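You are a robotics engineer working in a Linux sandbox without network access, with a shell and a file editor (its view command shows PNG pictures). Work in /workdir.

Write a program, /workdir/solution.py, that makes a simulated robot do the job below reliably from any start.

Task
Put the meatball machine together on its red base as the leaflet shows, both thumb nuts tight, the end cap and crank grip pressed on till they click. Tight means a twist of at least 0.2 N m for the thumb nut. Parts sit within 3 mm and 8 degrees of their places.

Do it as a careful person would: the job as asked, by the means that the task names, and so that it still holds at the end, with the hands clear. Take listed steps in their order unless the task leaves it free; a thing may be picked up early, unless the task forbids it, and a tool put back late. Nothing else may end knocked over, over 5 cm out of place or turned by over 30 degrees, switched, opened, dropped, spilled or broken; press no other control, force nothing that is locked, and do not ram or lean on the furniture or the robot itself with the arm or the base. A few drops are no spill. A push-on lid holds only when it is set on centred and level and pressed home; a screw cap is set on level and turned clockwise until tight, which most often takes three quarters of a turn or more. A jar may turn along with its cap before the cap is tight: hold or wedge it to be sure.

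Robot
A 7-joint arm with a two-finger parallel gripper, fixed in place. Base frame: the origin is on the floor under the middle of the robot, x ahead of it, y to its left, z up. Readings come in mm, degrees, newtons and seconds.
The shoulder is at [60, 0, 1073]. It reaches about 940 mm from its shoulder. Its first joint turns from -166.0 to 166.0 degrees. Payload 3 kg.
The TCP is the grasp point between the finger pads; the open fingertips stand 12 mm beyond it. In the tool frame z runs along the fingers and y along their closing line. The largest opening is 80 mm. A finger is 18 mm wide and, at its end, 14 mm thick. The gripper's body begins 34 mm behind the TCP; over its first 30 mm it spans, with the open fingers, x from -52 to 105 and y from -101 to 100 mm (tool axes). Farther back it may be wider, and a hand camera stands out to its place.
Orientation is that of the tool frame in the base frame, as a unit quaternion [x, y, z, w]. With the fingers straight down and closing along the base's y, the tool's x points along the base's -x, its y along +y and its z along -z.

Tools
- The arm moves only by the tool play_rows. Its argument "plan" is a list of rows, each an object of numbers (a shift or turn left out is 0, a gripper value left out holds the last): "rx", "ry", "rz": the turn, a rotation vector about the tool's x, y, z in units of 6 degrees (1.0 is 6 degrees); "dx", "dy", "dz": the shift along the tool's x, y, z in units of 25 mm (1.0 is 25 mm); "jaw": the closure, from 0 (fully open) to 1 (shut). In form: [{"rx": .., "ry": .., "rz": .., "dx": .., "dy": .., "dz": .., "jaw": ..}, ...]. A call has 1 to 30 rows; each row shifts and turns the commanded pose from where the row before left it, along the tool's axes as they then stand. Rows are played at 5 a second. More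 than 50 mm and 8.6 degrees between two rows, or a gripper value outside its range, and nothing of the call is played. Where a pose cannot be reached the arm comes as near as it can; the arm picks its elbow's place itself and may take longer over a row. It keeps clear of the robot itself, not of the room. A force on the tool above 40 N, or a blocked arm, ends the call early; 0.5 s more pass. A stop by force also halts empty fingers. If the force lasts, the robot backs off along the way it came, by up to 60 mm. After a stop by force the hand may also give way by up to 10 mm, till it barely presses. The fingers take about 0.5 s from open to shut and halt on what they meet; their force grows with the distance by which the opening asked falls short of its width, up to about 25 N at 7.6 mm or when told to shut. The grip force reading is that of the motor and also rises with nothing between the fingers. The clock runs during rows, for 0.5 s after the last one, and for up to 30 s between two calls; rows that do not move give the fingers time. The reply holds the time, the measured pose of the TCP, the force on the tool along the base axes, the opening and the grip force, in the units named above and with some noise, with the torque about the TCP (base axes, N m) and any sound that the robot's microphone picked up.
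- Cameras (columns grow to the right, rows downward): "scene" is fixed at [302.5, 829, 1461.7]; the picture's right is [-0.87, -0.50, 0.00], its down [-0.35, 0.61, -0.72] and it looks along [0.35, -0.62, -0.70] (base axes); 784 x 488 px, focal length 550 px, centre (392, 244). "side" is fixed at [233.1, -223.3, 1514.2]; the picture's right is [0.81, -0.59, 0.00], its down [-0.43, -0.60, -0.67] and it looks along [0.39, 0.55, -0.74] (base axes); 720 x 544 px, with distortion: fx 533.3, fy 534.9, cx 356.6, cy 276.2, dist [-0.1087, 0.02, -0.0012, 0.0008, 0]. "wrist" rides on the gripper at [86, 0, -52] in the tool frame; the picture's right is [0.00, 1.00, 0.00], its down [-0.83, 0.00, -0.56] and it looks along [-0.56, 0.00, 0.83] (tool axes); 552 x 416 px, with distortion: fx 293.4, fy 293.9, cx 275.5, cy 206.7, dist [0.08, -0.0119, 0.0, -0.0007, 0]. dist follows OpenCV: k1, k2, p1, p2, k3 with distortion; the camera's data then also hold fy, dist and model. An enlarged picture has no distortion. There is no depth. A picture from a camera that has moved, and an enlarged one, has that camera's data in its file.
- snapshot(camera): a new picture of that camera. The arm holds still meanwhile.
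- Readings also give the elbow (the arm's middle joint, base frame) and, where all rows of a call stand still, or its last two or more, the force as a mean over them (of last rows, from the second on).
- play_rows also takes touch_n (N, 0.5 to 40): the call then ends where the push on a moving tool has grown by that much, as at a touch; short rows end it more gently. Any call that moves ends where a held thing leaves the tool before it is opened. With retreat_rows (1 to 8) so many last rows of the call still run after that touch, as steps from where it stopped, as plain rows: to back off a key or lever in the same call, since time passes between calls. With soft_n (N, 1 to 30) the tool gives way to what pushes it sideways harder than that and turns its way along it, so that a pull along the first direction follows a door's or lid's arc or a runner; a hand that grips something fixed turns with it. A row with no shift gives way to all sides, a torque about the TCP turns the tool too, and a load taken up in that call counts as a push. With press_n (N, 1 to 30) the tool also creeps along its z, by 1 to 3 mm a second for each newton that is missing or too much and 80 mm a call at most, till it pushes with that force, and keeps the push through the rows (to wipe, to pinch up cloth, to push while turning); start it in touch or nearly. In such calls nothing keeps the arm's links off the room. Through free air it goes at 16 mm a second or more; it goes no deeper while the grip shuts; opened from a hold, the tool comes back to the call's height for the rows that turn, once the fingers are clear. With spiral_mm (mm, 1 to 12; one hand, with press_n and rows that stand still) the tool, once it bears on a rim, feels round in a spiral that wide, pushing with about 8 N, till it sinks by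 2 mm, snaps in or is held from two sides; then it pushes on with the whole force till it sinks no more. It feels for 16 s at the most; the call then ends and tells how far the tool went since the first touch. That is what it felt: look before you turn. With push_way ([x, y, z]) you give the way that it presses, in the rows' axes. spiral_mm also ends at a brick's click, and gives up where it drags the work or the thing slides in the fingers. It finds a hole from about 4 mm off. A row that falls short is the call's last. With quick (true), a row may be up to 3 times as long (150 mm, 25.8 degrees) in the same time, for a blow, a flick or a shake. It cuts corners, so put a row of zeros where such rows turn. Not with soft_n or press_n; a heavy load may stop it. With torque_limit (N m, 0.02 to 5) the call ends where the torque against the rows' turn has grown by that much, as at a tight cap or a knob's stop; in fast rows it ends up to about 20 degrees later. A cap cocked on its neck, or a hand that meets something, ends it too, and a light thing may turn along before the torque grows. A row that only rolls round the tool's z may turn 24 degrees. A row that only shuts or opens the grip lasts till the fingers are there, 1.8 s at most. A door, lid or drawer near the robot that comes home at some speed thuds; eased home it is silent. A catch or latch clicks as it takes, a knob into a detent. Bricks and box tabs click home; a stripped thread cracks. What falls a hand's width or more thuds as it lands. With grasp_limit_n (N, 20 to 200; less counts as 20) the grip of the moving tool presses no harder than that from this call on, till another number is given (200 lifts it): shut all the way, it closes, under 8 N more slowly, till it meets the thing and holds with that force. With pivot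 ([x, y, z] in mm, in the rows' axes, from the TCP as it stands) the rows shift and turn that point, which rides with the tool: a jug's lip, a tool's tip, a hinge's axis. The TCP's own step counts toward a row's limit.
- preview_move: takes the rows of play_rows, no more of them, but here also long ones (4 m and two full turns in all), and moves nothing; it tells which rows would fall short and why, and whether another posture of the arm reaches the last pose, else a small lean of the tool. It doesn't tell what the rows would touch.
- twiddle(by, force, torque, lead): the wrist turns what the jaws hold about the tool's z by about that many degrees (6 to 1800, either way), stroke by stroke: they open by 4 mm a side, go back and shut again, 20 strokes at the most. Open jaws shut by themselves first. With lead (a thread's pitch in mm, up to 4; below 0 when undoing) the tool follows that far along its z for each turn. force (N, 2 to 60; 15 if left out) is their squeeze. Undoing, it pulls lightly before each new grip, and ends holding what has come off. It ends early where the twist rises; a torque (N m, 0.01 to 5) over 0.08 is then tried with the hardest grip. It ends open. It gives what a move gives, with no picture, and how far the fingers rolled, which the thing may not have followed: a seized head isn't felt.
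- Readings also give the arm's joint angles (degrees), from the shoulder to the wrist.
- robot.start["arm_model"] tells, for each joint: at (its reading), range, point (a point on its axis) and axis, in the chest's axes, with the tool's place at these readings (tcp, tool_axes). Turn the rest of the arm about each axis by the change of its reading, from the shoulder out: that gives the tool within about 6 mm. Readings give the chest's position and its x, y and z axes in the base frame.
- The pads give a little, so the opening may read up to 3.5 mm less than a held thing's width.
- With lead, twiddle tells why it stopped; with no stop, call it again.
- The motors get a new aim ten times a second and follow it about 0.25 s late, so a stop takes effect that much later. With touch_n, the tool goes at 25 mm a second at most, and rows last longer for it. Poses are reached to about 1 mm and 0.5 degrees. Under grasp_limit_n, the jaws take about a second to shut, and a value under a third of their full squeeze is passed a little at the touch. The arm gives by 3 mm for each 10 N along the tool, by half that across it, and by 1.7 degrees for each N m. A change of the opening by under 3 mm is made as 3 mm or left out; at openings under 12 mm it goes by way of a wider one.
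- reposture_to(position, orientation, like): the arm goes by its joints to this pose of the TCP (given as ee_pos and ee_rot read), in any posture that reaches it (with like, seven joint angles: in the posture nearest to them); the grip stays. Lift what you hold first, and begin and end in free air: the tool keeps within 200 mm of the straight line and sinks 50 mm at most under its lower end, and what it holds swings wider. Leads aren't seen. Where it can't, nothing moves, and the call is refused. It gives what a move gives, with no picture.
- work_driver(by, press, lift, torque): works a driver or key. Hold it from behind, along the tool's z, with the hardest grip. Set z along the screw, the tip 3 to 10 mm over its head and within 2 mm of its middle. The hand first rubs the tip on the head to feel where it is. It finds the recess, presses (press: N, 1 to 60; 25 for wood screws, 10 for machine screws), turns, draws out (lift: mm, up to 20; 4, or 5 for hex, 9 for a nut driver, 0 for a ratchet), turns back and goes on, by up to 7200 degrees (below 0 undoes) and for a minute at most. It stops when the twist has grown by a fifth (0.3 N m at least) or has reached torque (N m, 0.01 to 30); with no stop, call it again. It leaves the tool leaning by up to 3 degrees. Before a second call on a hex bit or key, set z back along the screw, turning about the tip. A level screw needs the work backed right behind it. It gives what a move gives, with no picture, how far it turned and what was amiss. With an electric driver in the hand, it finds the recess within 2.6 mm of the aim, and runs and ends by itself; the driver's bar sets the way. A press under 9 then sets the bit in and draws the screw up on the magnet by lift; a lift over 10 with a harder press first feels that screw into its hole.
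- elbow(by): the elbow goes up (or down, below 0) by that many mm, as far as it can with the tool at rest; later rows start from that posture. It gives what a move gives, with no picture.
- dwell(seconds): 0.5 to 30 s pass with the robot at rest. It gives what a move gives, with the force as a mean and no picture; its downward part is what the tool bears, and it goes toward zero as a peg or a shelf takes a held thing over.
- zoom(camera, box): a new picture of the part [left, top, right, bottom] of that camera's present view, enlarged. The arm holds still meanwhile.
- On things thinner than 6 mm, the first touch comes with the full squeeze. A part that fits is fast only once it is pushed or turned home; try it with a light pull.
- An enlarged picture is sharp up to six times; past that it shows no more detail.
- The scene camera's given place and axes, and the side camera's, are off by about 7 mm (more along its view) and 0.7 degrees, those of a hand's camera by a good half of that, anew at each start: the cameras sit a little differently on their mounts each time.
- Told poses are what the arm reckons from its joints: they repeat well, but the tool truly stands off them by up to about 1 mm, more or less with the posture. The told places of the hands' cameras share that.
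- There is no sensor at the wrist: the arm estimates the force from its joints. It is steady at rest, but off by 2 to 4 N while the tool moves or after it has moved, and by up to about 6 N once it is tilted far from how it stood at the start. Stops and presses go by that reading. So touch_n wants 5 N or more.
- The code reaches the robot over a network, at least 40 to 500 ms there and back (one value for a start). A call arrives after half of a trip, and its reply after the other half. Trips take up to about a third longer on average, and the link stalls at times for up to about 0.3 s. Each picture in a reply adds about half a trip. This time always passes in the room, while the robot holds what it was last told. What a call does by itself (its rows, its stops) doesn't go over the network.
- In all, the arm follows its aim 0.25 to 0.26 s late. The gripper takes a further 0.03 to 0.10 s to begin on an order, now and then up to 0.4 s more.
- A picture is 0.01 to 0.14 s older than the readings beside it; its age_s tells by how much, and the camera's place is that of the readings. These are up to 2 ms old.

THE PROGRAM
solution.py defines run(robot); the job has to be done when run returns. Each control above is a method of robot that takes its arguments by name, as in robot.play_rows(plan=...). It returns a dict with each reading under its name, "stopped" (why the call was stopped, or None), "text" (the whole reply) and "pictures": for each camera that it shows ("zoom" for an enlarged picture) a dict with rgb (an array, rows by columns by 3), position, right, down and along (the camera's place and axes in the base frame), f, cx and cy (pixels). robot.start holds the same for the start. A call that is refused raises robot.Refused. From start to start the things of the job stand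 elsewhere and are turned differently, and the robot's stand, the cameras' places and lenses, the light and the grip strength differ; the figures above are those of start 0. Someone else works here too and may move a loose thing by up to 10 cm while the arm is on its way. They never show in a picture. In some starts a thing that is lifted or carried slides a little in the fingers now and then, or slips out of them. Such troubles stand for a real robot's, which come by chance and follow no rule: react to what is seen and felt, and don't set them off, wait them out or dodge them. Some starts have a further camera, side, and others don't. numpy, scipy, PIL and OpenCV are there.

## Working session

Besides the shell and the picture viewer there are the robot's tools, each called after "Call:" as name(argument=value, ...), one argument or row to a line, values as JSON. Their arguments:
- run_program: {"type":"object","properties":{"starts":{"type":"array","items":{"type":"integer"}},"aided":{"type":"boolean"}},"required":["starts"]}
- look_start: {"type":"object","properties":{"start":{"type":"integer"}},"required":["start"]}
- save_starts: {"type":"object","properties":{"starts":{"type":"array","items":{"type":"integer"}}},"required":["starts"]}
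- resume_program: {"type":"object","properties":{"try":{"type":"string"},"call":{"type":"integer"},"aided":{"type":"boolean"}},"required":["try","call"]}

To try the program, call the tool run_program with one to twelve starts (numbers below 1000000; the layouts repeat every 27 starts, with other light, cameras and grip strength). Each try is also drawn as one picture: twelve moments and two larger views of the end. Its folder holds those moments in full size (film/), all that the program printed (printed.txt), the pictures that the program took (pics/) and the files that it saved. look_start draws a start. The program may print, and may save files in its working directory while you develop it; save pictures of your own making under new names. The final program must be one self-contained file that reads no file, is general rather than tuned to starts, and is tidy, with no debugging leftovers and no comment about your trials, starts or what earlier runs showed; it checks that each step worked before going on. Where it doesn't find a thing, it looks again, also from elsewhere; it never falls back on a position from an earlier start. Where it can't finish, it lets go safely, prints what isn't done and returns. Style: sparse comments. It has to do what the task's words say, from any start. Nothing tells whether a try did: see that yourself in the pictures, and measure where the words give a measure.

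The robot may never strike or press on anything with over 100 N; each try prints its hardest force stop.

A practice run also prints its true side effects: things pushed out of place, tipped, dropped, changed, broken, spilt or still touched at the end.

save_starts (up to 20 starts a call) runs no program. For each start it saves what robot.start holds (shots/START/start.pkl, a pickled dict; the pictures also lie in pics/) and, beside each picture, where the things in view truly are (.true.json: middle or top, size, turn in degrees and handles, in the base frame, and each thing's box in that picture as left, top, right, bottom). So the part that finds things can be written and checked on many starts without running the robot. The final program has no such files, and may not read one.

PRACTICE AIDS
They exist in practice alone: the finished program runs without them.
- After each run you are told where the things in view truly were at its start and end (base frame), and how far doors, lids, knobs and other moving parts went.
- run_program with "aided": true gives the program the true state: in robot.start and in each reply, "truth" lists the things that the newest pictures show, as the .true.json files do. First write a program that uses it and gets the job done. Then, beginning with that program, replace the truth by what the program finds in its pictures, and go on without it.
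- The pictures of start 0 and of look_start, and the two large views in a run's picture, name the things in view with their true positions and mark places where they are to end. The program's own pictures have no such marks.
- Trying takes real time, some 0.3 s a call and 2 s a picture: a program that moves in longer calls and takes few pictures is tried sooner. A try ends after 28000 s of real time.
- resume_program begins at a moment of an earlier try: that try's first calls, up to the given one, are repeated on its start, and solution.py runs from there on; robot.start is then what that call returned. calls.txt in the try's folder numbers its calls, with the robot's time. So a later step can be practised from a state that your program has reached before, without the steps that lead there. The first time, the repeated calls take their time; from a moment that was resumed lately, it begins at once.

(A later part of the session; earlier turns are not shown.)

```bash
cd /workdir/dev; cat p0_head.py p2_parts.py p4b_fit.py p5_kin.py; cat lib.py lg.sh d_log.py
```

```text
"""Puts the meatball machine together. Lengths are in mm, angles in degrees, poses are 4x4 matrices."""
import collections
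import contextlib
import copy
import functools
import itertools
import math

import cv2
import numpy as np
from numpy.linalg import inv
from scipy.spatial.transform import Rotation

EX, EY, EZ = np.eye(3)


def unit(v):
    v = np.asarray(v, float)
    return v / np.maximum(np.linalg.norm(v, axis=-1, keepdims=True), 1e-12)


def frame(rot=None, at=(0, 0, 0)):
    pose = np.eye(4)
    if rot is not None:
        pose[:3, :3] = rot
    pose[:3, 3] = at
    return pose


def shift(x, y=None, z=None):
    return frame(at=x if y is None else (x, y, z))


def spin(vector):
    return frame(cv2.Rodrigues(np.asarray(vector, float))[0])


def turn(axis, degrees):
    return spin(unit(axis) * math.radians(degrees))


def apply(pose, points):
    return np.asarray(points, float) @ pose[:3, :3].T + pose[:3, 3]


def rotvec(pose):
    return Rotation.from_matrix(pose[:3, :3]).as_rotvec()


def angle(a, b):
    return math.degrees(math.acos(np.clip(unit(a) @ unit(b), -1, 1)))


def swing(a, b):
    """The shortest turn that takes direction a to direction b."""
    axis = np.cross(a, b)
    if np.linalg.norm(axis) < 1e-9:
        axis = np.cross(a, EX if abs(a[0]) < 0.9 else EY)
    return turn(axis, angle(a, b))


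def about(point, pose):
    return shift(point) @ pose @ shift(-np.asarray(point, float))


def blend(a, b, share):
    pose = a @ spin(rotvec(inv(a) @ b) * share)
    pose[:3, 3] = a[:3, 3] + (b[:3, 3] - a[:3, 3]) * share
    return pose


def gap(a, b):
    return np.linalg.norm(a[:3, 3] - b[:3, 3]), math.degrees(np.linalg.norm(rotvec(inv(a) @ b)))


def heading(pose):
    return math.degrees(math.atan2(pose[1, 0], pose[0, 0]))


def wrap(degrees, period=360):
    return (degrees + period / 2) % period - period / 2


# ---------------------------------------------------------------- the kit
# The base's frame: origin under its middle, x toward the right post, y away from the label.

POST, PIN = 66, 65
BOARD_HEIGHT = 750
DOWN = frame(np.diag([-1.0, 1, -1]))


def rod(radius, bottom, top, at=(0, 0)):
    return Lathe([(0, bottom), (radius, bottom), (radius, top), (0, top)], at)


def tube(inner, outer, bottom, top, at=(0, 0)):
    return Lathe([(inner, bottom), (outer, bottom), (outer, top), (inner, top)], at)


def plate(half_width, middle, end):
    def hole(radius, x):
        r = radius + 1
        return Lathe([(0, -1), (r, -1), (r, 0), (radius, 1), (radius, 7), (r, 8), (r, 9), (0, 9)], (x, 0))
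    return Shape([Block((-80, -half_width, 0), (80, half_width, 8))], [hole(middle, 0), hole(end, POST), hole(end, -POST)])


BASE = Shape([Block((-90, -55, 0), (90, 55, 13.5)),
              Lathe([(27, 13), (31.5, 13), (31.5, 16.5), (28.5, 16.5), (27, 15)]),
              *(Lathe([(0, 13), (9, 13), (9, 71.6), (6, 71.6), (6, 167), (5, 168), (3, 168), (3, 187.5), (2, 189), (0, 189)],
                      (x, 0)) for x in (POST, -POST))])
BOARD = Shape([Block((-360, -195, -10), (360, 125, 0))])
RED_DRAWINGS = np.array([(-161, 197), (-83, 198), (2, 197), (82, 153), (-79, 107), (82, 108), (162, 112), (31, 85), (82, 69),
                         (162, 48), (82, 23), (-160, 18), (-89, 15), (-18, 12)])
HOLDERS = Shape([tube(20.5, 24.5, 0, 18, (-230, -145)), tube(20.5, 24.5, 0, 30, (-230, -35)), rod(15, 0, 8, (-310, -145)),
                 rod(5, 0, 10, (160, -60)), Block((166, 15, 0), (174, 55, 8)), Block((216, 15, 0), (224, 55, 8)),
                 *(Block((x - 4, y - w, 0), (x + 4, y + w, 12)) for x in (-45, 45) for y, w in ((-107, 27), (-173, 14)))])

SHAPES = {
    'catch cup': Shape([Lathe([(0, 0), (24.8, 0), (28, 34), (26.9, 34), (23.9, 2), (0, 2)])]),
    'carrier plate': plate(27, 20.6, 6.45),
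    'nozzle': Shape([Lathe([(9.4, 0), (12.6, 0), (20, 10.5), (20, 16), (28, 16), (28, 32), (25.9, 32), (24.5, 30.5),
                            (24.5, 20.4), (16.9, 20.4), (16.9, 16)])]),
    'die plate': Shape([tube(18.5, 23.9, 0, 4), Lathe([(3.6, 0), (8, 0), (8, 18), (5, 18), (3.6, 16.6)]),
                        *(Block(lo, hi) for a, b in ((7, 20), (-20, -7))
                          for lo, hi in (((a, -3, 0), (b, 3, 3.9)), ((-3, a, 0), (3, b, 3.9))))]),
    'barrel': Shape([Lathe([(21.4, 0), (23, 0), (23.9, 1.7), (23.9, 50.3), (23, 52), (21.4, 52), (20.6, 51), (20.6, 1)])]),
    'feed spindle': Shape([Lathe([(0, 0), (1.4, 0), (3, 4), (3, 9.2), (6, 9.2), (6, 99), (2.9, 99), (2.9, 119), (2.1, 120),
                                  (0, 120)]), Block((-3.9, -3.9, 99), (3.9, 3.9, 109)), Flight(19.6, 12.7, 17, 2.25, 3.2, 0)]),
    'hopper': Shape([Lathe([(25.4, 0), (27.5, 0), (27.5, 11), (47, 24), (47, 31), (43.9, 31), (43.9, 24.7), (20.6, 10.4),
                            (20.6, 8.5), (24.6, 8.5), (24.6, 1)])]),
    'bridge bar': plate(14, 9, 3.45),
    'bearing bush': Shape([Lathe([(6.4, 0), (8.7, 0), (8.7, 7), (12, 7), (12, 24), (7, 24), (6.4, 23.2)])]),
    'thumb nut': Shape([Lathe([(3.2, 0), (8, 0), (8, 4), (12.3, 4), (12.3, 14), (3.2, 14)])]),
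    'crank': Shape([Block((-10.8, -10.8, 0), (10.8, 10.8, 10)), Block((10, -7.6, 0.1), (73.6, 7.6, 8.3)),
                    Lathe([(0, 8), (3.9, 8), (3.9, 33), (3, 34.2), (0, 34.2)], (PIN, 0))],
                   [Block((-4.7, -4.7, -0.2), (4.7, 4.7, 10.2))]),
    'end cap': Shape([Lathe([(4.3, 0), (9, 0), (9, 13), (6, 16), (0, 16), (0, 11), (3, 11), (3, 1.3)])]),
    'crank grip': Shape([Lathe([(5.4, 0), (10, 0), (10, 26), (11.4, 32), (10.5, 39), (6.1, 42), (0, 42), (0, 25), (4, 25),
                                (4, 1.4)], smooth=(2, 3))]),
}
SQUARE = Shape([rod(2.9, 99, 119), Block((-3.9, -3.9, 99), (3.9, 3.9, 109))])
ROUND = ('catch cup', 'nozzle', 'barrel', 'hopper', 'bearing bush', 'thumb nut', 'end cap', 'crank grip')
FLAT = ('crank', 'carrier plate', 'bridge bar')
SWINGING = ('crank', 'crank grip')
REVERSIBLE = ('barrel', 'carrier plate', 'bridge bar')
# Where the board has a holder for a part.
HOMES = {'carrier plate': (0, -107, 11.5), 'bridge bar': (0, -173, 11.5), 'feed spindle': (-230, -35, 0)}
COLOURS = {'die plate': 'brass', 'bearing bush': 'brass', 'end cap': 'red', 'bridge bar': 'red',
           'thumb nut': 'black', 'crank grip': 'black'}
# Tilts, and rolls about the part's own axis, in which it is looked for: the usual ones, then the others.
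RESTS = {
    'hopper': (((0, 8), (0,)), ((16, 24, 32, 150, 160, 170, 180), (0,))),
    'die plate': (((0, 14), (0, 30, 60)), ((28, 42, 90, 140, 155, 170), (0, 30, 60))),
    'nozzle': (((0, 12), (0,)), ((24, 36, 48, 60, 75, 90, 110, 165, 180), (0,))),
    'barrel': (((0, 12), (0,)), ((24, 78, 90, 102), (0,))),
    'catch cup': (((0, 12), (0,)), ((24, 36, 72, 84, 96, 165, 180), (0,))),
    'bearing bush': (((0,), (0,)), ((25, 70, 90, 110, 155, 180), (0,))),
    'thumb nut': (((0,), (0,)), ((25, 60, 90, 155, 180), (0,))),
    'end cap': (((0, 90), (0,)), ((25, 60, 120, 155, 180), (0,))),
    'crank grip': (((0, 86), (0,)), ((20, 68, 104, 180), (0,))),
    'crank': (((0,), (0,)), ((-20, -10, 0, 10, 20), (0, 90, 180, 270))),
    'feed spindle': (((0, 100), (0, 90, 180, 270)), ((15, 80, 90, 110), (0, 90, 180, 270))),
    'carrier plate': (((0,), (0,)), ((0, 10), (-20, 0, 20, 90))),
    'bridge bar': (((0,), (0,)), ((0, 10), (-20, 0, 20, 90))),
}
# Tilts in which a part can be laid aside, where there is another than upright.
STANCES = {'catch cup': (0, 85), 'nozzle': (0, 67), 'barrel': (0, 90), 'feed spindle': (101,), 'bearing bush': (0, 90),
           'thumb nut': (0, 90), 'end cap': (0, 90), 'crank grip': (0, 87)}

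# Where the pads can bear on a part: its width there, and the strip's range in x and z, in a frame whose y crosses it.
Strip = collections.namedtuple('Strip', 'width x z cost at tilts', defaults=(0, np.eye(4), range(-170, 181, 10)))


def endwise(length, radius):
    return Strip(length, (0, 0), (-radius, radius), 4, shift(0, 0, length / 2) @ turn(EX, 90), (0,))


STRIPS = {
    'catch cup': [Strip(55.5, (0, 0), (18, 34)), Strip(4, (0, 0), (20, 34), 3, shift(0, 26.3, 0)), endwise(34, 24)],
    'carrier plate': [Strip(8.5, (0, 0), (0, 8), 0, shift(0, 22.75, 0), range(-40, 41, 10)),
                      Strip(54, (-60, 60), (0, 8), 0, tilts=range(-40, 41, 10))],
    'nozzle': [Strip(56, (0, 0), (16, 32)), Strip(5.4, (0, 0), (21, 32), 3, shift(0, 25.3, 0))],
    'die plate': [Strip(16, (0, 0), (5, 18)), Strip(47.8, (0, 0), (0, 4))],
    'barrel': [Strip(47.8, (0, 0), (10, 51)), Strip(5.6, (0, 0), (36, 51), 3, shift(0, 21.1, 0)), endwise(52, 23)],
    'feed spindle': [Strip(12, (0, 0), (56, 99)), Strip(6, (0, 0), (111, 119), 3), Strip(39.2, (0, 0), (20, 42), 5),
                     *(Strip(width, (0, 0), (-3, 3), 7, shift(0, 0, 32) @ turn(EX, skew))
                       for width, skew in ((47, 22), (47, -22), (51, 45), (51, -45)))],
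    'hopper': [Strip(4, (0, 0), (24.5, 31), 0, shift(0, 45, 0))],
    'bridge bar': [Strip(28, (-60, 60), (0, 8), tilts=range(-40, 41, 10))],
    'bearing bush': [Strip(24, (0, 0), (7, 24)), endwise(24, 8)],
    'thumb nut': [Strip(24.6, (0, 0), (4, 14)), endwise(14, 8)],
    'crank': [*(Strip(width, x, z, 0, turn(EZ, yaw), range(-60, 61, 10))
                for yaw, sign in ((0, 1), (180, -1))
                for width, x, z in ((15, sorted((20 * sign, 50 * sign)), (0, 8)), (21.6, (-7, 8), (0, 10)))),
              *(Strip(7.8, (0, 0), (16, 33), 4, shift(PIN, 0, 0) @ turn(EZ, yaw), range(-100, 101, 20)) for yaw in range(0, 360, 45))],
    'end cap': [Strip(18, (0, 0), (0, 13)), endwise(16, 6)],
    'crank grip': [Strip(20, (0, 0), (2, 26)), Strip(22.4, (0, 0), (29, 39)), endwise(42, 6)],
}
BALANCE = {'feed spindle': (0, 0, 48), 'crank': (28, 0, 6)}

# The leaflet's steps: each part's seat on the base, the heights at which it begins to fit onto other parts,
# and how far above its seat it stands before it is screwed or pressed home.
Step = collections.namedtuple('Step', 'seat gates proud', defaults=(0,))
STEPS = {
    'catch cup': Step((0, 0, 15.4), {'base': 17}),
    'carrier plate': Step((0, 0, 71.6), {'base': 189}),
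    'nozzle': Step((0, 0, 63.7), {'carrier plate': 79.6}),
    'die plate': Step((0, 0, 84), {'nozzle': 95.6}),
    'barrel': Step((0, 0, 88.3), {'nozzle': 95.6}),
    'feed spindle': Step((0, 0, 93.3), {'barrel': 135}),
    'hopper': Step((0, 0, 131.8), {'barrel': 140}),
    'bridge bar': Step((0, 0, 167.3), {'feed spindle': 206, 'base': 189}),
    'bearing bush': Step((0, 0, 169), {'feed spindle': 213.3, 'bridge bar': 175.3}),
    'thumb nut 1': Step((POST, 0, 175.7), {'base': 189}, 6.2),
    'thumb nut 2': Step((-POST, 0, 175.7), {'base': 189}, 6.2),
    'crank': Step((0, 0, 193.3), {'feed spindle': 213.3}),
    'end cap': Step((0, 0, 203.5), {'feed spindle': 213.3}, 2),
    'crank grip': Step((PIN, 0, 200.5), {'crank': 227.5}, 3),
}

def agreement(rows, moved, slack):
    """How well each edge point agrees with each of its matches, once it has moved so far along its way."""
    return rows[:, 11:15] / (1 + ((rows[:, 7:11] - moved[..., None]) / slack) ** 2) ** 2


def descend(rows, jac, prior, state, step, slacks):
    """Robust least squares for a step in the state, with the matches chosen anew in each round."""
    for slack in slacks:
        agree = agreement(rows, jac @ step, slack)
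        pick = np.arange(len(rows)), agree.argmax(1)
        weight = agree[pick] * rows[:, 6] / (0.3 + 2 * slack ** 2)
        step = np.linalg.solve(np.diag(prior) + jac.T @ (jac * weight[:, None]),
                               jac.T @ (weight * rows[:, 7:11][pick]) - prior * state)
    return step


def sweep(rows, ways, spread, slack):
    """The shift within twice the spread with which most edges agree."""
    keep = slice(None, None, len(rows) // 500 + 1)
    counts = np.minimum(2 * np.array(spread) // slack, 7).astype(int)
    shifts = np.array(list(itertools.product(*(np.arange(-n, n + 1) * 2 * s / max(n, 1) for n, s in zip(counts, spread)))))
    score = agreement(rows[keep].astype(np.float32), (shifts @ ways[keep].T).astype(np.float32), slack).max(2) @ rows[keep, 6]
    return shifts[np.argmax(score * (1 - 0.02 * np.sum((shifts / spread) ** 2, 1)))]


def fit(items, views, spread, blockers=(), axes=None, play=0.5, fine=0.35):
    """The move that lays the edges of some shapes, as one body, on those in the pictures.

    spread is the expected error, in degrees about and mm along the axes; each view may be off by play mm."""
    axes = items[0][1] @ shift(items[0][0].middle) if axes is None else axes
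    prior = 1 / np.r_[np.radians(spread[:3]), spread[3:], [play] * (3 * len(views))] ** 2
    state, move = np.zeros(len(prior)), np.eye(4)
    coarse = max(1.0, 0.35 * max(spread[3:]))
    passes = ((2.5 * max(1.5, *spread[3:]), coarse, 0.7 * coarse), (2.5 * coarse, coarse, 1.5 * fine), (5 * fine, 2 * fine, fine))
    for number, (reach, first, last) in enumerate(passes):
        found = [view.evidence([(shape, shift(off) @ move @ pose) for shape, pose in items], reach, blockers)
                 for view, off in zip(views, state[6:].reshape(-1, 3))]
        rows = np.concatenate(found)
        if len(rows) < 5:
            break
        ways, owner = rows[:, 3:6], np.repeat(np.eye(len(views)), [len(f) for f in found], 0)
        jac = np.c_[np.cross(rows[:, :3] - apply(move, axes[:3, 3]), ways) @ axes[:3, :3], ways @ axes[:3, :3],
                    (owner[:, :, None] * ways[:, None]).reshape(len(rows), -1)]
        step = np.zeros(len(prior))
        if number == 0:
            step[3:6] = sweep(rows, jac[:, 3:6], spread[3:], coarse)
        state += descend(rows, jac, prior, state, step, np.geomspace(first, last, 8))
        move = axes @ shift(state[3:6]) @ spin(state[:3]) @ inv(axes)
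    return move


def calibrate(items, views, mount):
    """Fits the poses of some shapes together with the camera's seat on the hand."""
    poses = [pose for _, pose in items]
    first_view = 6 + 6 * len(items)
    prior = 1 / np.r_[[0.01] * 3, [5] * 3, ([0.1] * 3 + [30] * 3) * len(items), [0.35] * (3 * len(views))] ** 2
    state = np.zeros(len(prior))
    for number, slack in enumerate((2, 1, 0.6, 0.4)):
        found, jacs = [], []
        for i, view in enumerate(views):
            off = shift(state[first_view + 3 * i:][:3])
            placed = [(shape, off @ pose) for (shape, _), pose in zip(items, poses)]
            move = np.eye(4)
            if number == 0:
                axes = frame(view.pose[:3, :3], poses[0][:3, 3])
                move = fit(placed, [view], (0.5, 0.5, 1, 5, 5, 2), axes=axes, fine=0.6)
            for k, (shape, pose) in enumerate(placed):
                rows = view.evidence([(shape, move @ pose)], 2.5 * slack, placed[:k] + placed[k + 1:])
                points, ways = rows[:, :3], rows[:, 3:6]
                if number == 0:
                    rows[:, 11:15] = agreement(rows, np.zeros(1), 0.7)
                    rows[:, 7:11] += np.sum(ways * (points - apply(inv(move), points)), 1, keepdims=True)
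                seen, jac = ways @ view.pose[:3, :3], np.zeros((len(rows), len(prior)))
< truncated lines 294-406 >
...""Other postures for the same tool pose, with the elbow ever farther to either side."""
        ends = {1: q, -1: q}
        for _, side in itertools.product(range(5), ends):
            if ends[side] is not None:
                ends[side] = self.solve(goal, ends[side] + (0, 0, 22 * side, 0, 0, 0, 0))
                if ends[side] is not None:
                    yield ends[side]

    def strain(self, q):
        near = np.maximum(0, 1 - np.minimum(q - self.low, self.high - q) / 25)
        return (q[2] / 60) ** 2 + (q[4] / 120) ** 2 + 3 * np.sum(near ** 2) + 3 * max(0, 1 - (q[3] - 25) / 25) ** 2


import pickle,glob,sys,time,json,os
for f in sorted(glob.glob('/workdir/dev/p[0-9]*.py')): exec(compile(open(f).read(),f,'exec'))
sys.path.insert(0,'/workdir/dev'); from mont import mont
np.set_printoptions(precision=2,suppress=True,linewidth=170)
def draw(v,items,step=1.5,col=(0,255,0)):
    S=2; im=cv2.resize(v.rgb,None,fx=S,fy=S,interpolation=cv2.INTER_CUBIC)
    for sh,T in items:
        for u in v.outline(sh,T,step)[1]: cv2.circle(im,tuple(np.round((u*S+.5)*4).astype(int).tolist()),4,col,-1,cv2.LINE_AA,2)
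    return cv2.resize(im,None,fx=1/S,fy=1/S,interpolation=cv2.INTER_AREA)
def truth(s):
    T={}
    for f in glob.glob(f'/workdir/shots/{s}/pics/*.true.json'):
        for t in json.load(open(f))['things']: T[(t['name'],tuple(t['centre']))]=t
    return list(T.values())
def true_base(s):
    c=[t for t in truth(s) if t['name']=='carrier plate'][0]
    return shift(c['centre'][0],c['centre'][1],750)@turn(EZ,c['yaw'])@shift(0,107,0)
def mkview(d,mount):
    T=d['told']
    v=View(dict(rgb=d['rgb'],right=T[:3,0],down=T[:3,1],along=T[:3,2],position=T[:3,3],f=d['focal'][0],fy=d['focal'][1],cx=d['centre'][0],cy=d['centre'][1]),mount)
    v.blockers=[(fingers(round(d['width'])),d['tool'])]; v.tag=d['tag']; v.tool=d['tool']
    return v
def survey(s):
    D=pickle.load(open(glob.glob(f'/workdir/runs/00[67]_start{s}/survey.pkl')[0],'rb'))
    m=Mount(); return D['base'],[mkview(d,m) for d in D['views']],m
def ringfit(shape,sets,slack=.5):
    """per lathe vertex: dr,dz"""
    R=[]
    for V,T in sets:
        for v in V:
            rows=v.evidence([(shape,T)],2.5)
            if len(rows)<5: continue
            st=descend(rows,rows[:,3:6],np.full(3,8.0),np.zeros(3),np.zeros(3),[.7,.5,.5])
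            rows[:,7:11]-=(rows[:,3:6]@st)[:,None]
            rows[:,:3]=apply(inv(T),rows[:,:3]); rows[:,3:6]=rows[:,3:6]@T[:3,:3]; R.append(rows)
    R=np.concatenate(R)
    for so in (*shape.solids,*shape.holes):
        if isinstance(so,Lathe):
            d=R[:,:2]-so.at[:2]; r=np.hypot(*d.T)
            for r0,z0 in so.outline:
                k=(abs(r-r0)<.01)&(abs(R[:,2]-z0)<.01)
                if k.sum()<20: continue
                J=np.c_[np.sum(d[k]/r[k,None]*R[k,3:5],1),R[k,5]]
                st=descend(R[k],J,np.full(2,1.),np.zeros(2),np.zeros(2),np.geomspace(1.2,slack*.7,20))
                print(f'  at {so.at[0]:.0f} r {r0:.1f} z {z0:.1f} -> {r0+st[0]:.2f} {z0+st[1]:.2f} n {k.sum()} agree {agreement(R[k],J@st,slack).max(1).mean():.2f}')
        elif isinstance(so,Block):
            for z0 in (so.lo[2],so.hi[2]):
                k=(abs(R[:,2]-z0)<.01)&np.all((R[:,:2]>so.lo[:2]-.01)&(R[:,:2]<so.hi[:2]+.01),1)&np.any((abs(R[:,:2]-so.lo[:2])<.01)|(abs(R[:,:2]-so.hi[:2])<.01),1)
                if k.sum()<20: continue
                J=np.c_[(abs(R[k,0]-so.lo[0])<.01)*R[k,3],(abs(R[k,0]-so.hi[0])<.01)*R[k,3],(abs(R[k,1]-so.lo[1])<.01)*R[k,4],(abs(R[k,1]-so.hi[1])<.01)*R[k,4],R[k,5]]
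                st=descend(R[k],J,np.full(5,1.),np.zeros(5),np.zeros(5),np.geomspace(1.2,slack*.7,20))
                print('  block',so.lo,so.hi,'z',z0,'->',np.r_[so.lo[0],so.hi[0],so.lo[1],so.hi[1],z0]+st,k.sum(),f'{agreement(R[k],J@st,slack).max(1).mean():.2f}')
def calibrated(s):
    b0,V,m=survey(s); P,m.fix=pickle.load(open(f'/tmp/cal{s}.pkl','rb')); return V,P
def loadv(run,n):
    m=pickle.load(open(f'/workdir/runs/{run}/v{n:03d}.pkl','rb')); mt=Mount(); mt.fix=m['fix']
    m['rgb']=cv2.imdecode(m['png'],1); v=mkview(m,mt)
    w=World(m.get('board',m['base'])); w.base=m['base']; w.poses=dict(m['poses']); w.fitted=list(m['fitted'])
    if m['held']: v.blockers.append((shape_of(m['held'][0]),m['tool']@m['held'][1]))
    return v,w,m
def mkjob(run,n):
    """a Job as it stood at picture n"""
    import re
    v,w,m=loadv(run,n); S=pickle.load(open(sorted(glob.glob(f'/workdir/runs/{run}/state*.pkl'))[0],'rb')); w.clutter=S['clutter']
    class R: start=S['start']
    job=Job(R); arm=job.arm; arm.world=w; arm.held=m['held']; arm.mount.fix=m['fix']
    arm.reading={**S['start'],'joint angles':m['q'],'width':m['width'],'ee_pos':m['tool'][:3,3],'ee_rot':Rotation.from_matrix(m['tool'][:3,:3]).as_quat()}; arm.aim=arm.pose
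    return job,v,m
def vat(run,call):
    import re
    return [int(m[2]) for l in open(f'/workdir/runs/{run}/log.txt') if (m:=re.match(r'\[(\d+) .*picture v(\d+)',l)) and int(m[1])<=call][-1]
#!/bin/bash
# lg.sh run [from to]: short log; with a range of calls, the full one
f=/workdir/runs/$1/log.txt
if [ -n "$2" ]; then awk -F'[][ ]' -v a=$2 -v b=$3 '/^\[/ && $2>=a && $2<=b' $f | sed -e 's/{.stopped in row.*//' -e 's/np.float64//' -e 's/^\[\([0-9]*\) [^]]*\]/\1/' -e 's/  */ /g' -e 's/play_rows/pr/' -e 's/reposture_to 0 {}/rp/' -e "s/'//g" | cut -c1-${4:-170}
else grep -E 'TAKE|TROUBLE in (advance|recover|set_up)|CRASH|LOOK|looked|LOWER|EASED|DROP|REFUSED|SET UP|SQUARED|heard' $f | sed -e 's/^\[\([0-9]*\) [^]]*\]/\1/' -e 's/  */ /g' -e 's/ q \[.*//' -e 's/play_rows.*{.heard.:/heard/' -e 's/LOWER short \([-0-9.]*\).*/L\1/' | cut -c1-150; fi

# ======== development wrapper
import pickle, time, os, traceback, glob
np.set_printoptions(precision=1, suppress=True, linewidth=200)
class Dev: n = 0; calls = 0; job = None; t0 = time.time(); truth = {}; pend = []; logf = None; quiet = False
def log(*a):
    Dev.logf = Dev.logf or open('log.txt', 'w')
    print('[%d %.0fs/%.0f]' % (Dev.calls, Dev.job.arm.reading['t'], time.time() - Dev.t0), *a, file=Dev.logf, flush=True)
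def rel(T):
    T = inv(Dev.job.world.base) @ T
    return '(%.1f %.1f %.1f | %.1f %.1f yaw %.0f)' % (*T[:3, 3], *np.degrees(np.arcsin(np.clip(T[:2, 2], -1, 1))), heading(T))
def vs_truth(name, T):
    ts = [t for t in Dev.truth.get(kind_of(name), [])]
    if not ts: return ''
    m = apply(T, shape_of(name).middle); t = min(ts, key=lambda t: np.linalg.norm(m - t['centre']))
    return 'err %s tilt %s' % (Dev.job.world.base[:3, :3].T @ (m - t['centre']), t['tilt'])
def flush():
    job = Dev.job
    for v, meta in Dev.pend:
        w = job.world
        items = [(shape_of(n), T) for n, T in w.poses.items()] + [(BASE, w.base)]
        held = [(shape_of(job.arm.held[0]), meta['tool'] @ job.arm.held[1])] if job.arm.held else []
        bl, v.blockers = v.blockers, v.blockers[:1]
        S = 2; im = cv2.resize(v.rgb, None, fx=S, fy=S, interpolation=cv2.INTER_CUBIC)
        for k, (sh, T) in enumerate(items + held):
            if v.inside(v.project(apply(T, sh.skin()[::30]))[0]).any():
                for u in v.outline(sh, T, 1.5, [x for j, x in enumerate(items + held) if j != k])[1]:
                    cv2.circle(im, tuple(np.round((u * S + .5) * 4).astype(int).tolist()), 4, (0, 255, 0) if k < len(items) else (255, 0, 255), -1, cv2.LINE_AA, 2)
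        v.blockers = bl
        cv2.imwrite('v%03d.jpg' % meta['n'], cv2.resize(im, None, fx=1 / S, fy=1 / S, interpolation=cv2.INTER_AREA)[..., ::-1], [1, 88])
        meta.update(poses=dict(w.poses), fitted=list(w.fitted), base=w.base, board=w.board, held=job.arm.held, fix=job.arm.mount.fix)
        pickle.dump(meta, open('v%03d.pkl' % meta['n'], 'wb'))
    Dev.pend = []
_call, _picture = Arm.call, Arm.picture
def call(self, control, **a):
    if control != 'zoom' and Dev.job.world is not None: flush()
    try: r = _call(self, control, **a)
    except Refusal as e: log('    REFUSED', e); raise
    except Trouble: Dev.calls += 1; log('   ', control, 'DROP', self.reading['stopped'], rel(self.pose)); raise
    Dev.calls += 1
    if r.get('truth'):
        for k in {t['name'] for t in r['truth']}: Dev.truth[k] = [t for t in r['truth'] if t['name'] == k]
    extra = {k: v for k, v in r.items() if k not in Dev.keys and not k.startswith(('joints allow', 'mean force', 'stops so far', 'stopped in row')) and 'times;' not in k}
    if control == 'reposture_to': extra['dq'] = np.abs(self.q - a['like']).max().round(1); extra['q'] = self.q.round()
    if control != 'zoom':
        opts = {k: v for k, v in a.items() if k not in ('plan', 'position', 'orientation', 'like')}
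        log('   ', control, len(a.get('plan', ())), opts, rel(self.pose) if Dev.job.world else '', 'F', np.array(r.get('ft_force', ())), 'Tz', r.get('ft_torque', (0,) * 3)[2], 'w', r.get('width'), (r['stopped'] or '').replace('the force on the tool changed by as much as was asked', 'TOUCH').split('; the commanded')[0], extra or '')
    if 0: log('      TEXT', ' / '.join(l for l in r['text'].split('\n') if not l.startswith(('ee_', 'joint', 'elbow', 'chest', 'ft_force', 't:'))))
    return r
def picture(self, points, tiles=1):
    v = _picture(self, points, tiles); Dev.n += 1
    Dev.pend.append((v, dict(n=Dev.n, tag='', png=cv2.imencode('.png', v.rgb)[1], told=v.told, focal=v.focal, centre=v.centre, tool=self.pose, width=self.width, q=self.q, truth=dict(Dev.truth))))
    log('    picture v%03d' % Dev.n, 'f %.0f' % v.focal[0])
    return v
Arm.call, Arm.picture = call, picture
def wrap_(cls, name, before=None, after=None):
    f = getattr(cls, name)
    def g(self, *a, **k):
        if before: before(self, *a, **k)
        try: r = f(self, *a, **k)
        except Trouble as t:
            log('  TROUBLE in', name, t); raise
        except Exception:
            if name in ('advance', 'recover'): log('CRASH', traceback.format_exc())
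            raise
        if after: after(self, r, *a, **k)
        return r
    setattr(cls, name, g)
def save_state(job, name):
    w = job.world
    pickle.dump(dict(t=job.arm.reading['t'], base=w.base, board=w.board, poses=w.poses, fitted=w.fitted, clutter=w.clutter, fix=job.arm.mount.fix, doubts=w.doubts, mishaps=w.mishaps,
                     aim=job.arm.aim, shut_in=job.shut_in, start=Dev.start), open('state%04d.pkl' % Dev.calls, 'wb'))
    log('ADVANCE', name, 'grip force', job.arm.reading['grasp_force'])
wrap_(Job, 'advance', save_state)
wrap_(Job, 'recover', lambda j: log('RECOVER'))
wrap_(Job, 'take', lambda j, p: log('  TAKE', p.name, 'final' if p.final else 'aside', 'cost %.1f w %.1f open %d tau %.0f' % (p.cost, p.grip.width, p.pick.opening, angle(p.grip.pose[:3, 2], -EZ)), rel(j.world.poses[p.name]), 'q', p.pick.posture.round()),
      lambda j, r, p: r or log('  NOT TAKEN'))
wrap_(Job, 'grasp', after=lambda j, r, *a: log('  grasped w %.1f force %.1f' % (j.arm.width, j.arm.reading['grasp_force'])))
def where(n):
    T = Dev.job.world.poses.get(n)
    return 'LOST' if T is None else rel(T) + ' ' + vs_truth(n, T)
def qs():
    q, Dev.q = Dev.q, []
    return ' '.join('%.0f' % (100 * v) for v in q[-12:])
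wrap_(Scout, 'resting', lambda *a: qs(), lambda s, r, name, *a: log('  resting', qs(), where(name)))
_quality, _support = quality, support
def quality(*a):
    Dev.q.append(_quality(*a)); return Dev.q[-1]
def support(*a):
    Dev.s.append(_support(*a)); return Dev.s[-1]
Dev.q, Dev.s = [], []
def pre_hold(j, *a): Dev.hold = j.arm.held[1]; Dev.q = []
def post_hold(j, r, *a):
    d = j.arm.held[1] @ inv(Dev.hold); m = shape_of(j.arm.held[0]).middle
    log('  hold q', qs(), 'moved', apply(j.arm.held[1], m) - apply(Dev.hold, m), 'rot', np.degrees(rotvec(d)), rel(j.arm.carried), vs_truth(j.arm.held[0], j.arm.carried))
wrap_(Job, 'check_hold', pre_hold, post_hold)
def pre_sight(s, v): Dev.s = []; Dev.b = s.world.base
wrap_(Scout, 'sight_machine', pre_sight, lambda s, r, v: log('  sight', r, ' '.join('%.2f/%.0f' % x for x in Dev.s[:4]), 'moved', (inv(Dev.b) @ s.world.base)[:3, 3], 'total', (inv(s.world.board) @ s.world.base)[:3, 3], '%.1f' % heading(inv(s.world.board) @ s.world.base)))
wrap_(Scout, 'sight_crank', after=lambda s, r, v: 'crank' in s.world.fitted and log('  crank', r, where('crank'), [(t['yaw'], t['tilt']) for t in Dev.truth.get('crank', [])]))
wrap_(Job, 'gates', after=lambda j, r, *a: log('  gates', *[rel(g) for g in r]))
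wrap_(Job, 'lower', after=lambda j, r, *a: log('  LOWER short %.1f' % (j.arm.carried[2, 3] - r[2, 3]), rel(j.arm.carried)))
wrap_(Job, 'ease_in', after=lambda j, r, *a: log('  EASED', rel(j.arm.carried)))
wrap_(Job, 'bring', after=lambda j, r, *a: log('  brought, open %d' % r[1], rel(j.arm.pose), 'q', j.arm.q.round()))
wrap_(Job, 'square_up', after=lambda j, r: log('  SQUARED', rel(j.world.poses['feed spindle'])))
wrap_(Scout, 'inspect', lambda *a: qs(), lambda s, r, n: log('  INSPECT', n, 'up %.1f' % r, 'q', qs(), where(n), [(t['centre'], t['yaw']) for t in Dev.truth.get(kind_of(n), [])]))
wrap_(Scout, 'look_near', lambda s, p: log('LOOK NEAR', apply(inv(s.world.base), p), 'missing', s.world.missing()) or setattr(Dev, 'miss', s.world.missing()),
      lambda s, r, p: log('  looked', [(n, where(n)) for n in Dev.miss], 'missing', s.world.missing()))
wrap_(Scout, 'set_up', after=lambda s, r, st: log('SET UP', s.world.base[:3, 3], heading(s.world.base), 'missing', s.world.missing()))
def resumed(scout, pictures):
    job, S = Dev.job, Dev.S
    job.arm.aim = S['aim']; job.arm.mount.fix = S['fix']
    w = job.arm.world = World(S.get('board', S['base'])); w.base, w.poses, w.fitted, w.clutter = S['base'], S['poses'], S['fitted'], S['clutter']
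    w.doubts, w.mishaps = S.get('doubts', []), S.get('mishaps', [])
    def ortho(T): return frame(Rotation.from_matrix(T[:3, :3]).as_matrix(), T[:3, 3])
    w.base = ortho(w.base); w.poses = {n: ortho(T) for n, T in w.poses.items()}
    Planner.shut_in = lambda p: S['shut_in']
def run(robot):
    Dev.keys = set(robot.start) | {'stopped', 'text', 'pictures', 'truth'}
    Dev.start = dict(robot.start)
    try:
        if robot.start['t'] > 0:
            files = sorted(glob.glob('/workdir/runs/*/state*.pkl'), key=os.path.getmtime, reverse=True)
            f, S = next((f, S) for f in files for S in [pickle.load(open(f, 'rb'))] if abs(S['t'] - robot.start['t']) < 1.5 and np.linalg.norm(S['aim'][:3, 3] - robot.start['ee_pos']) < 3)
            now, robot.start, Dev.start, Dev.S = robot.start, S['start'], S['start'], S
            Dev.keys |= set(S['start'])
            job = Dev.job = Job(robot); job.arm.reading = {**S['start'], **now}
            Dev.calls = int(f[-8:-4]); log('RESUMED', f); Scout.set_up = resumed
        else:
            job = Dev.job = Job(robot)
        job.run()
    except Exception:
        log(traceback.format_exc()); print(traceback.format_exc()[-600:])
    flush(); print('fitted', len(Dev.job.world.fitted), 'robot %.0f s, real %.0f s' % (Dev.job.arm.reading['t'], time.time() - Dev.t0))
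```

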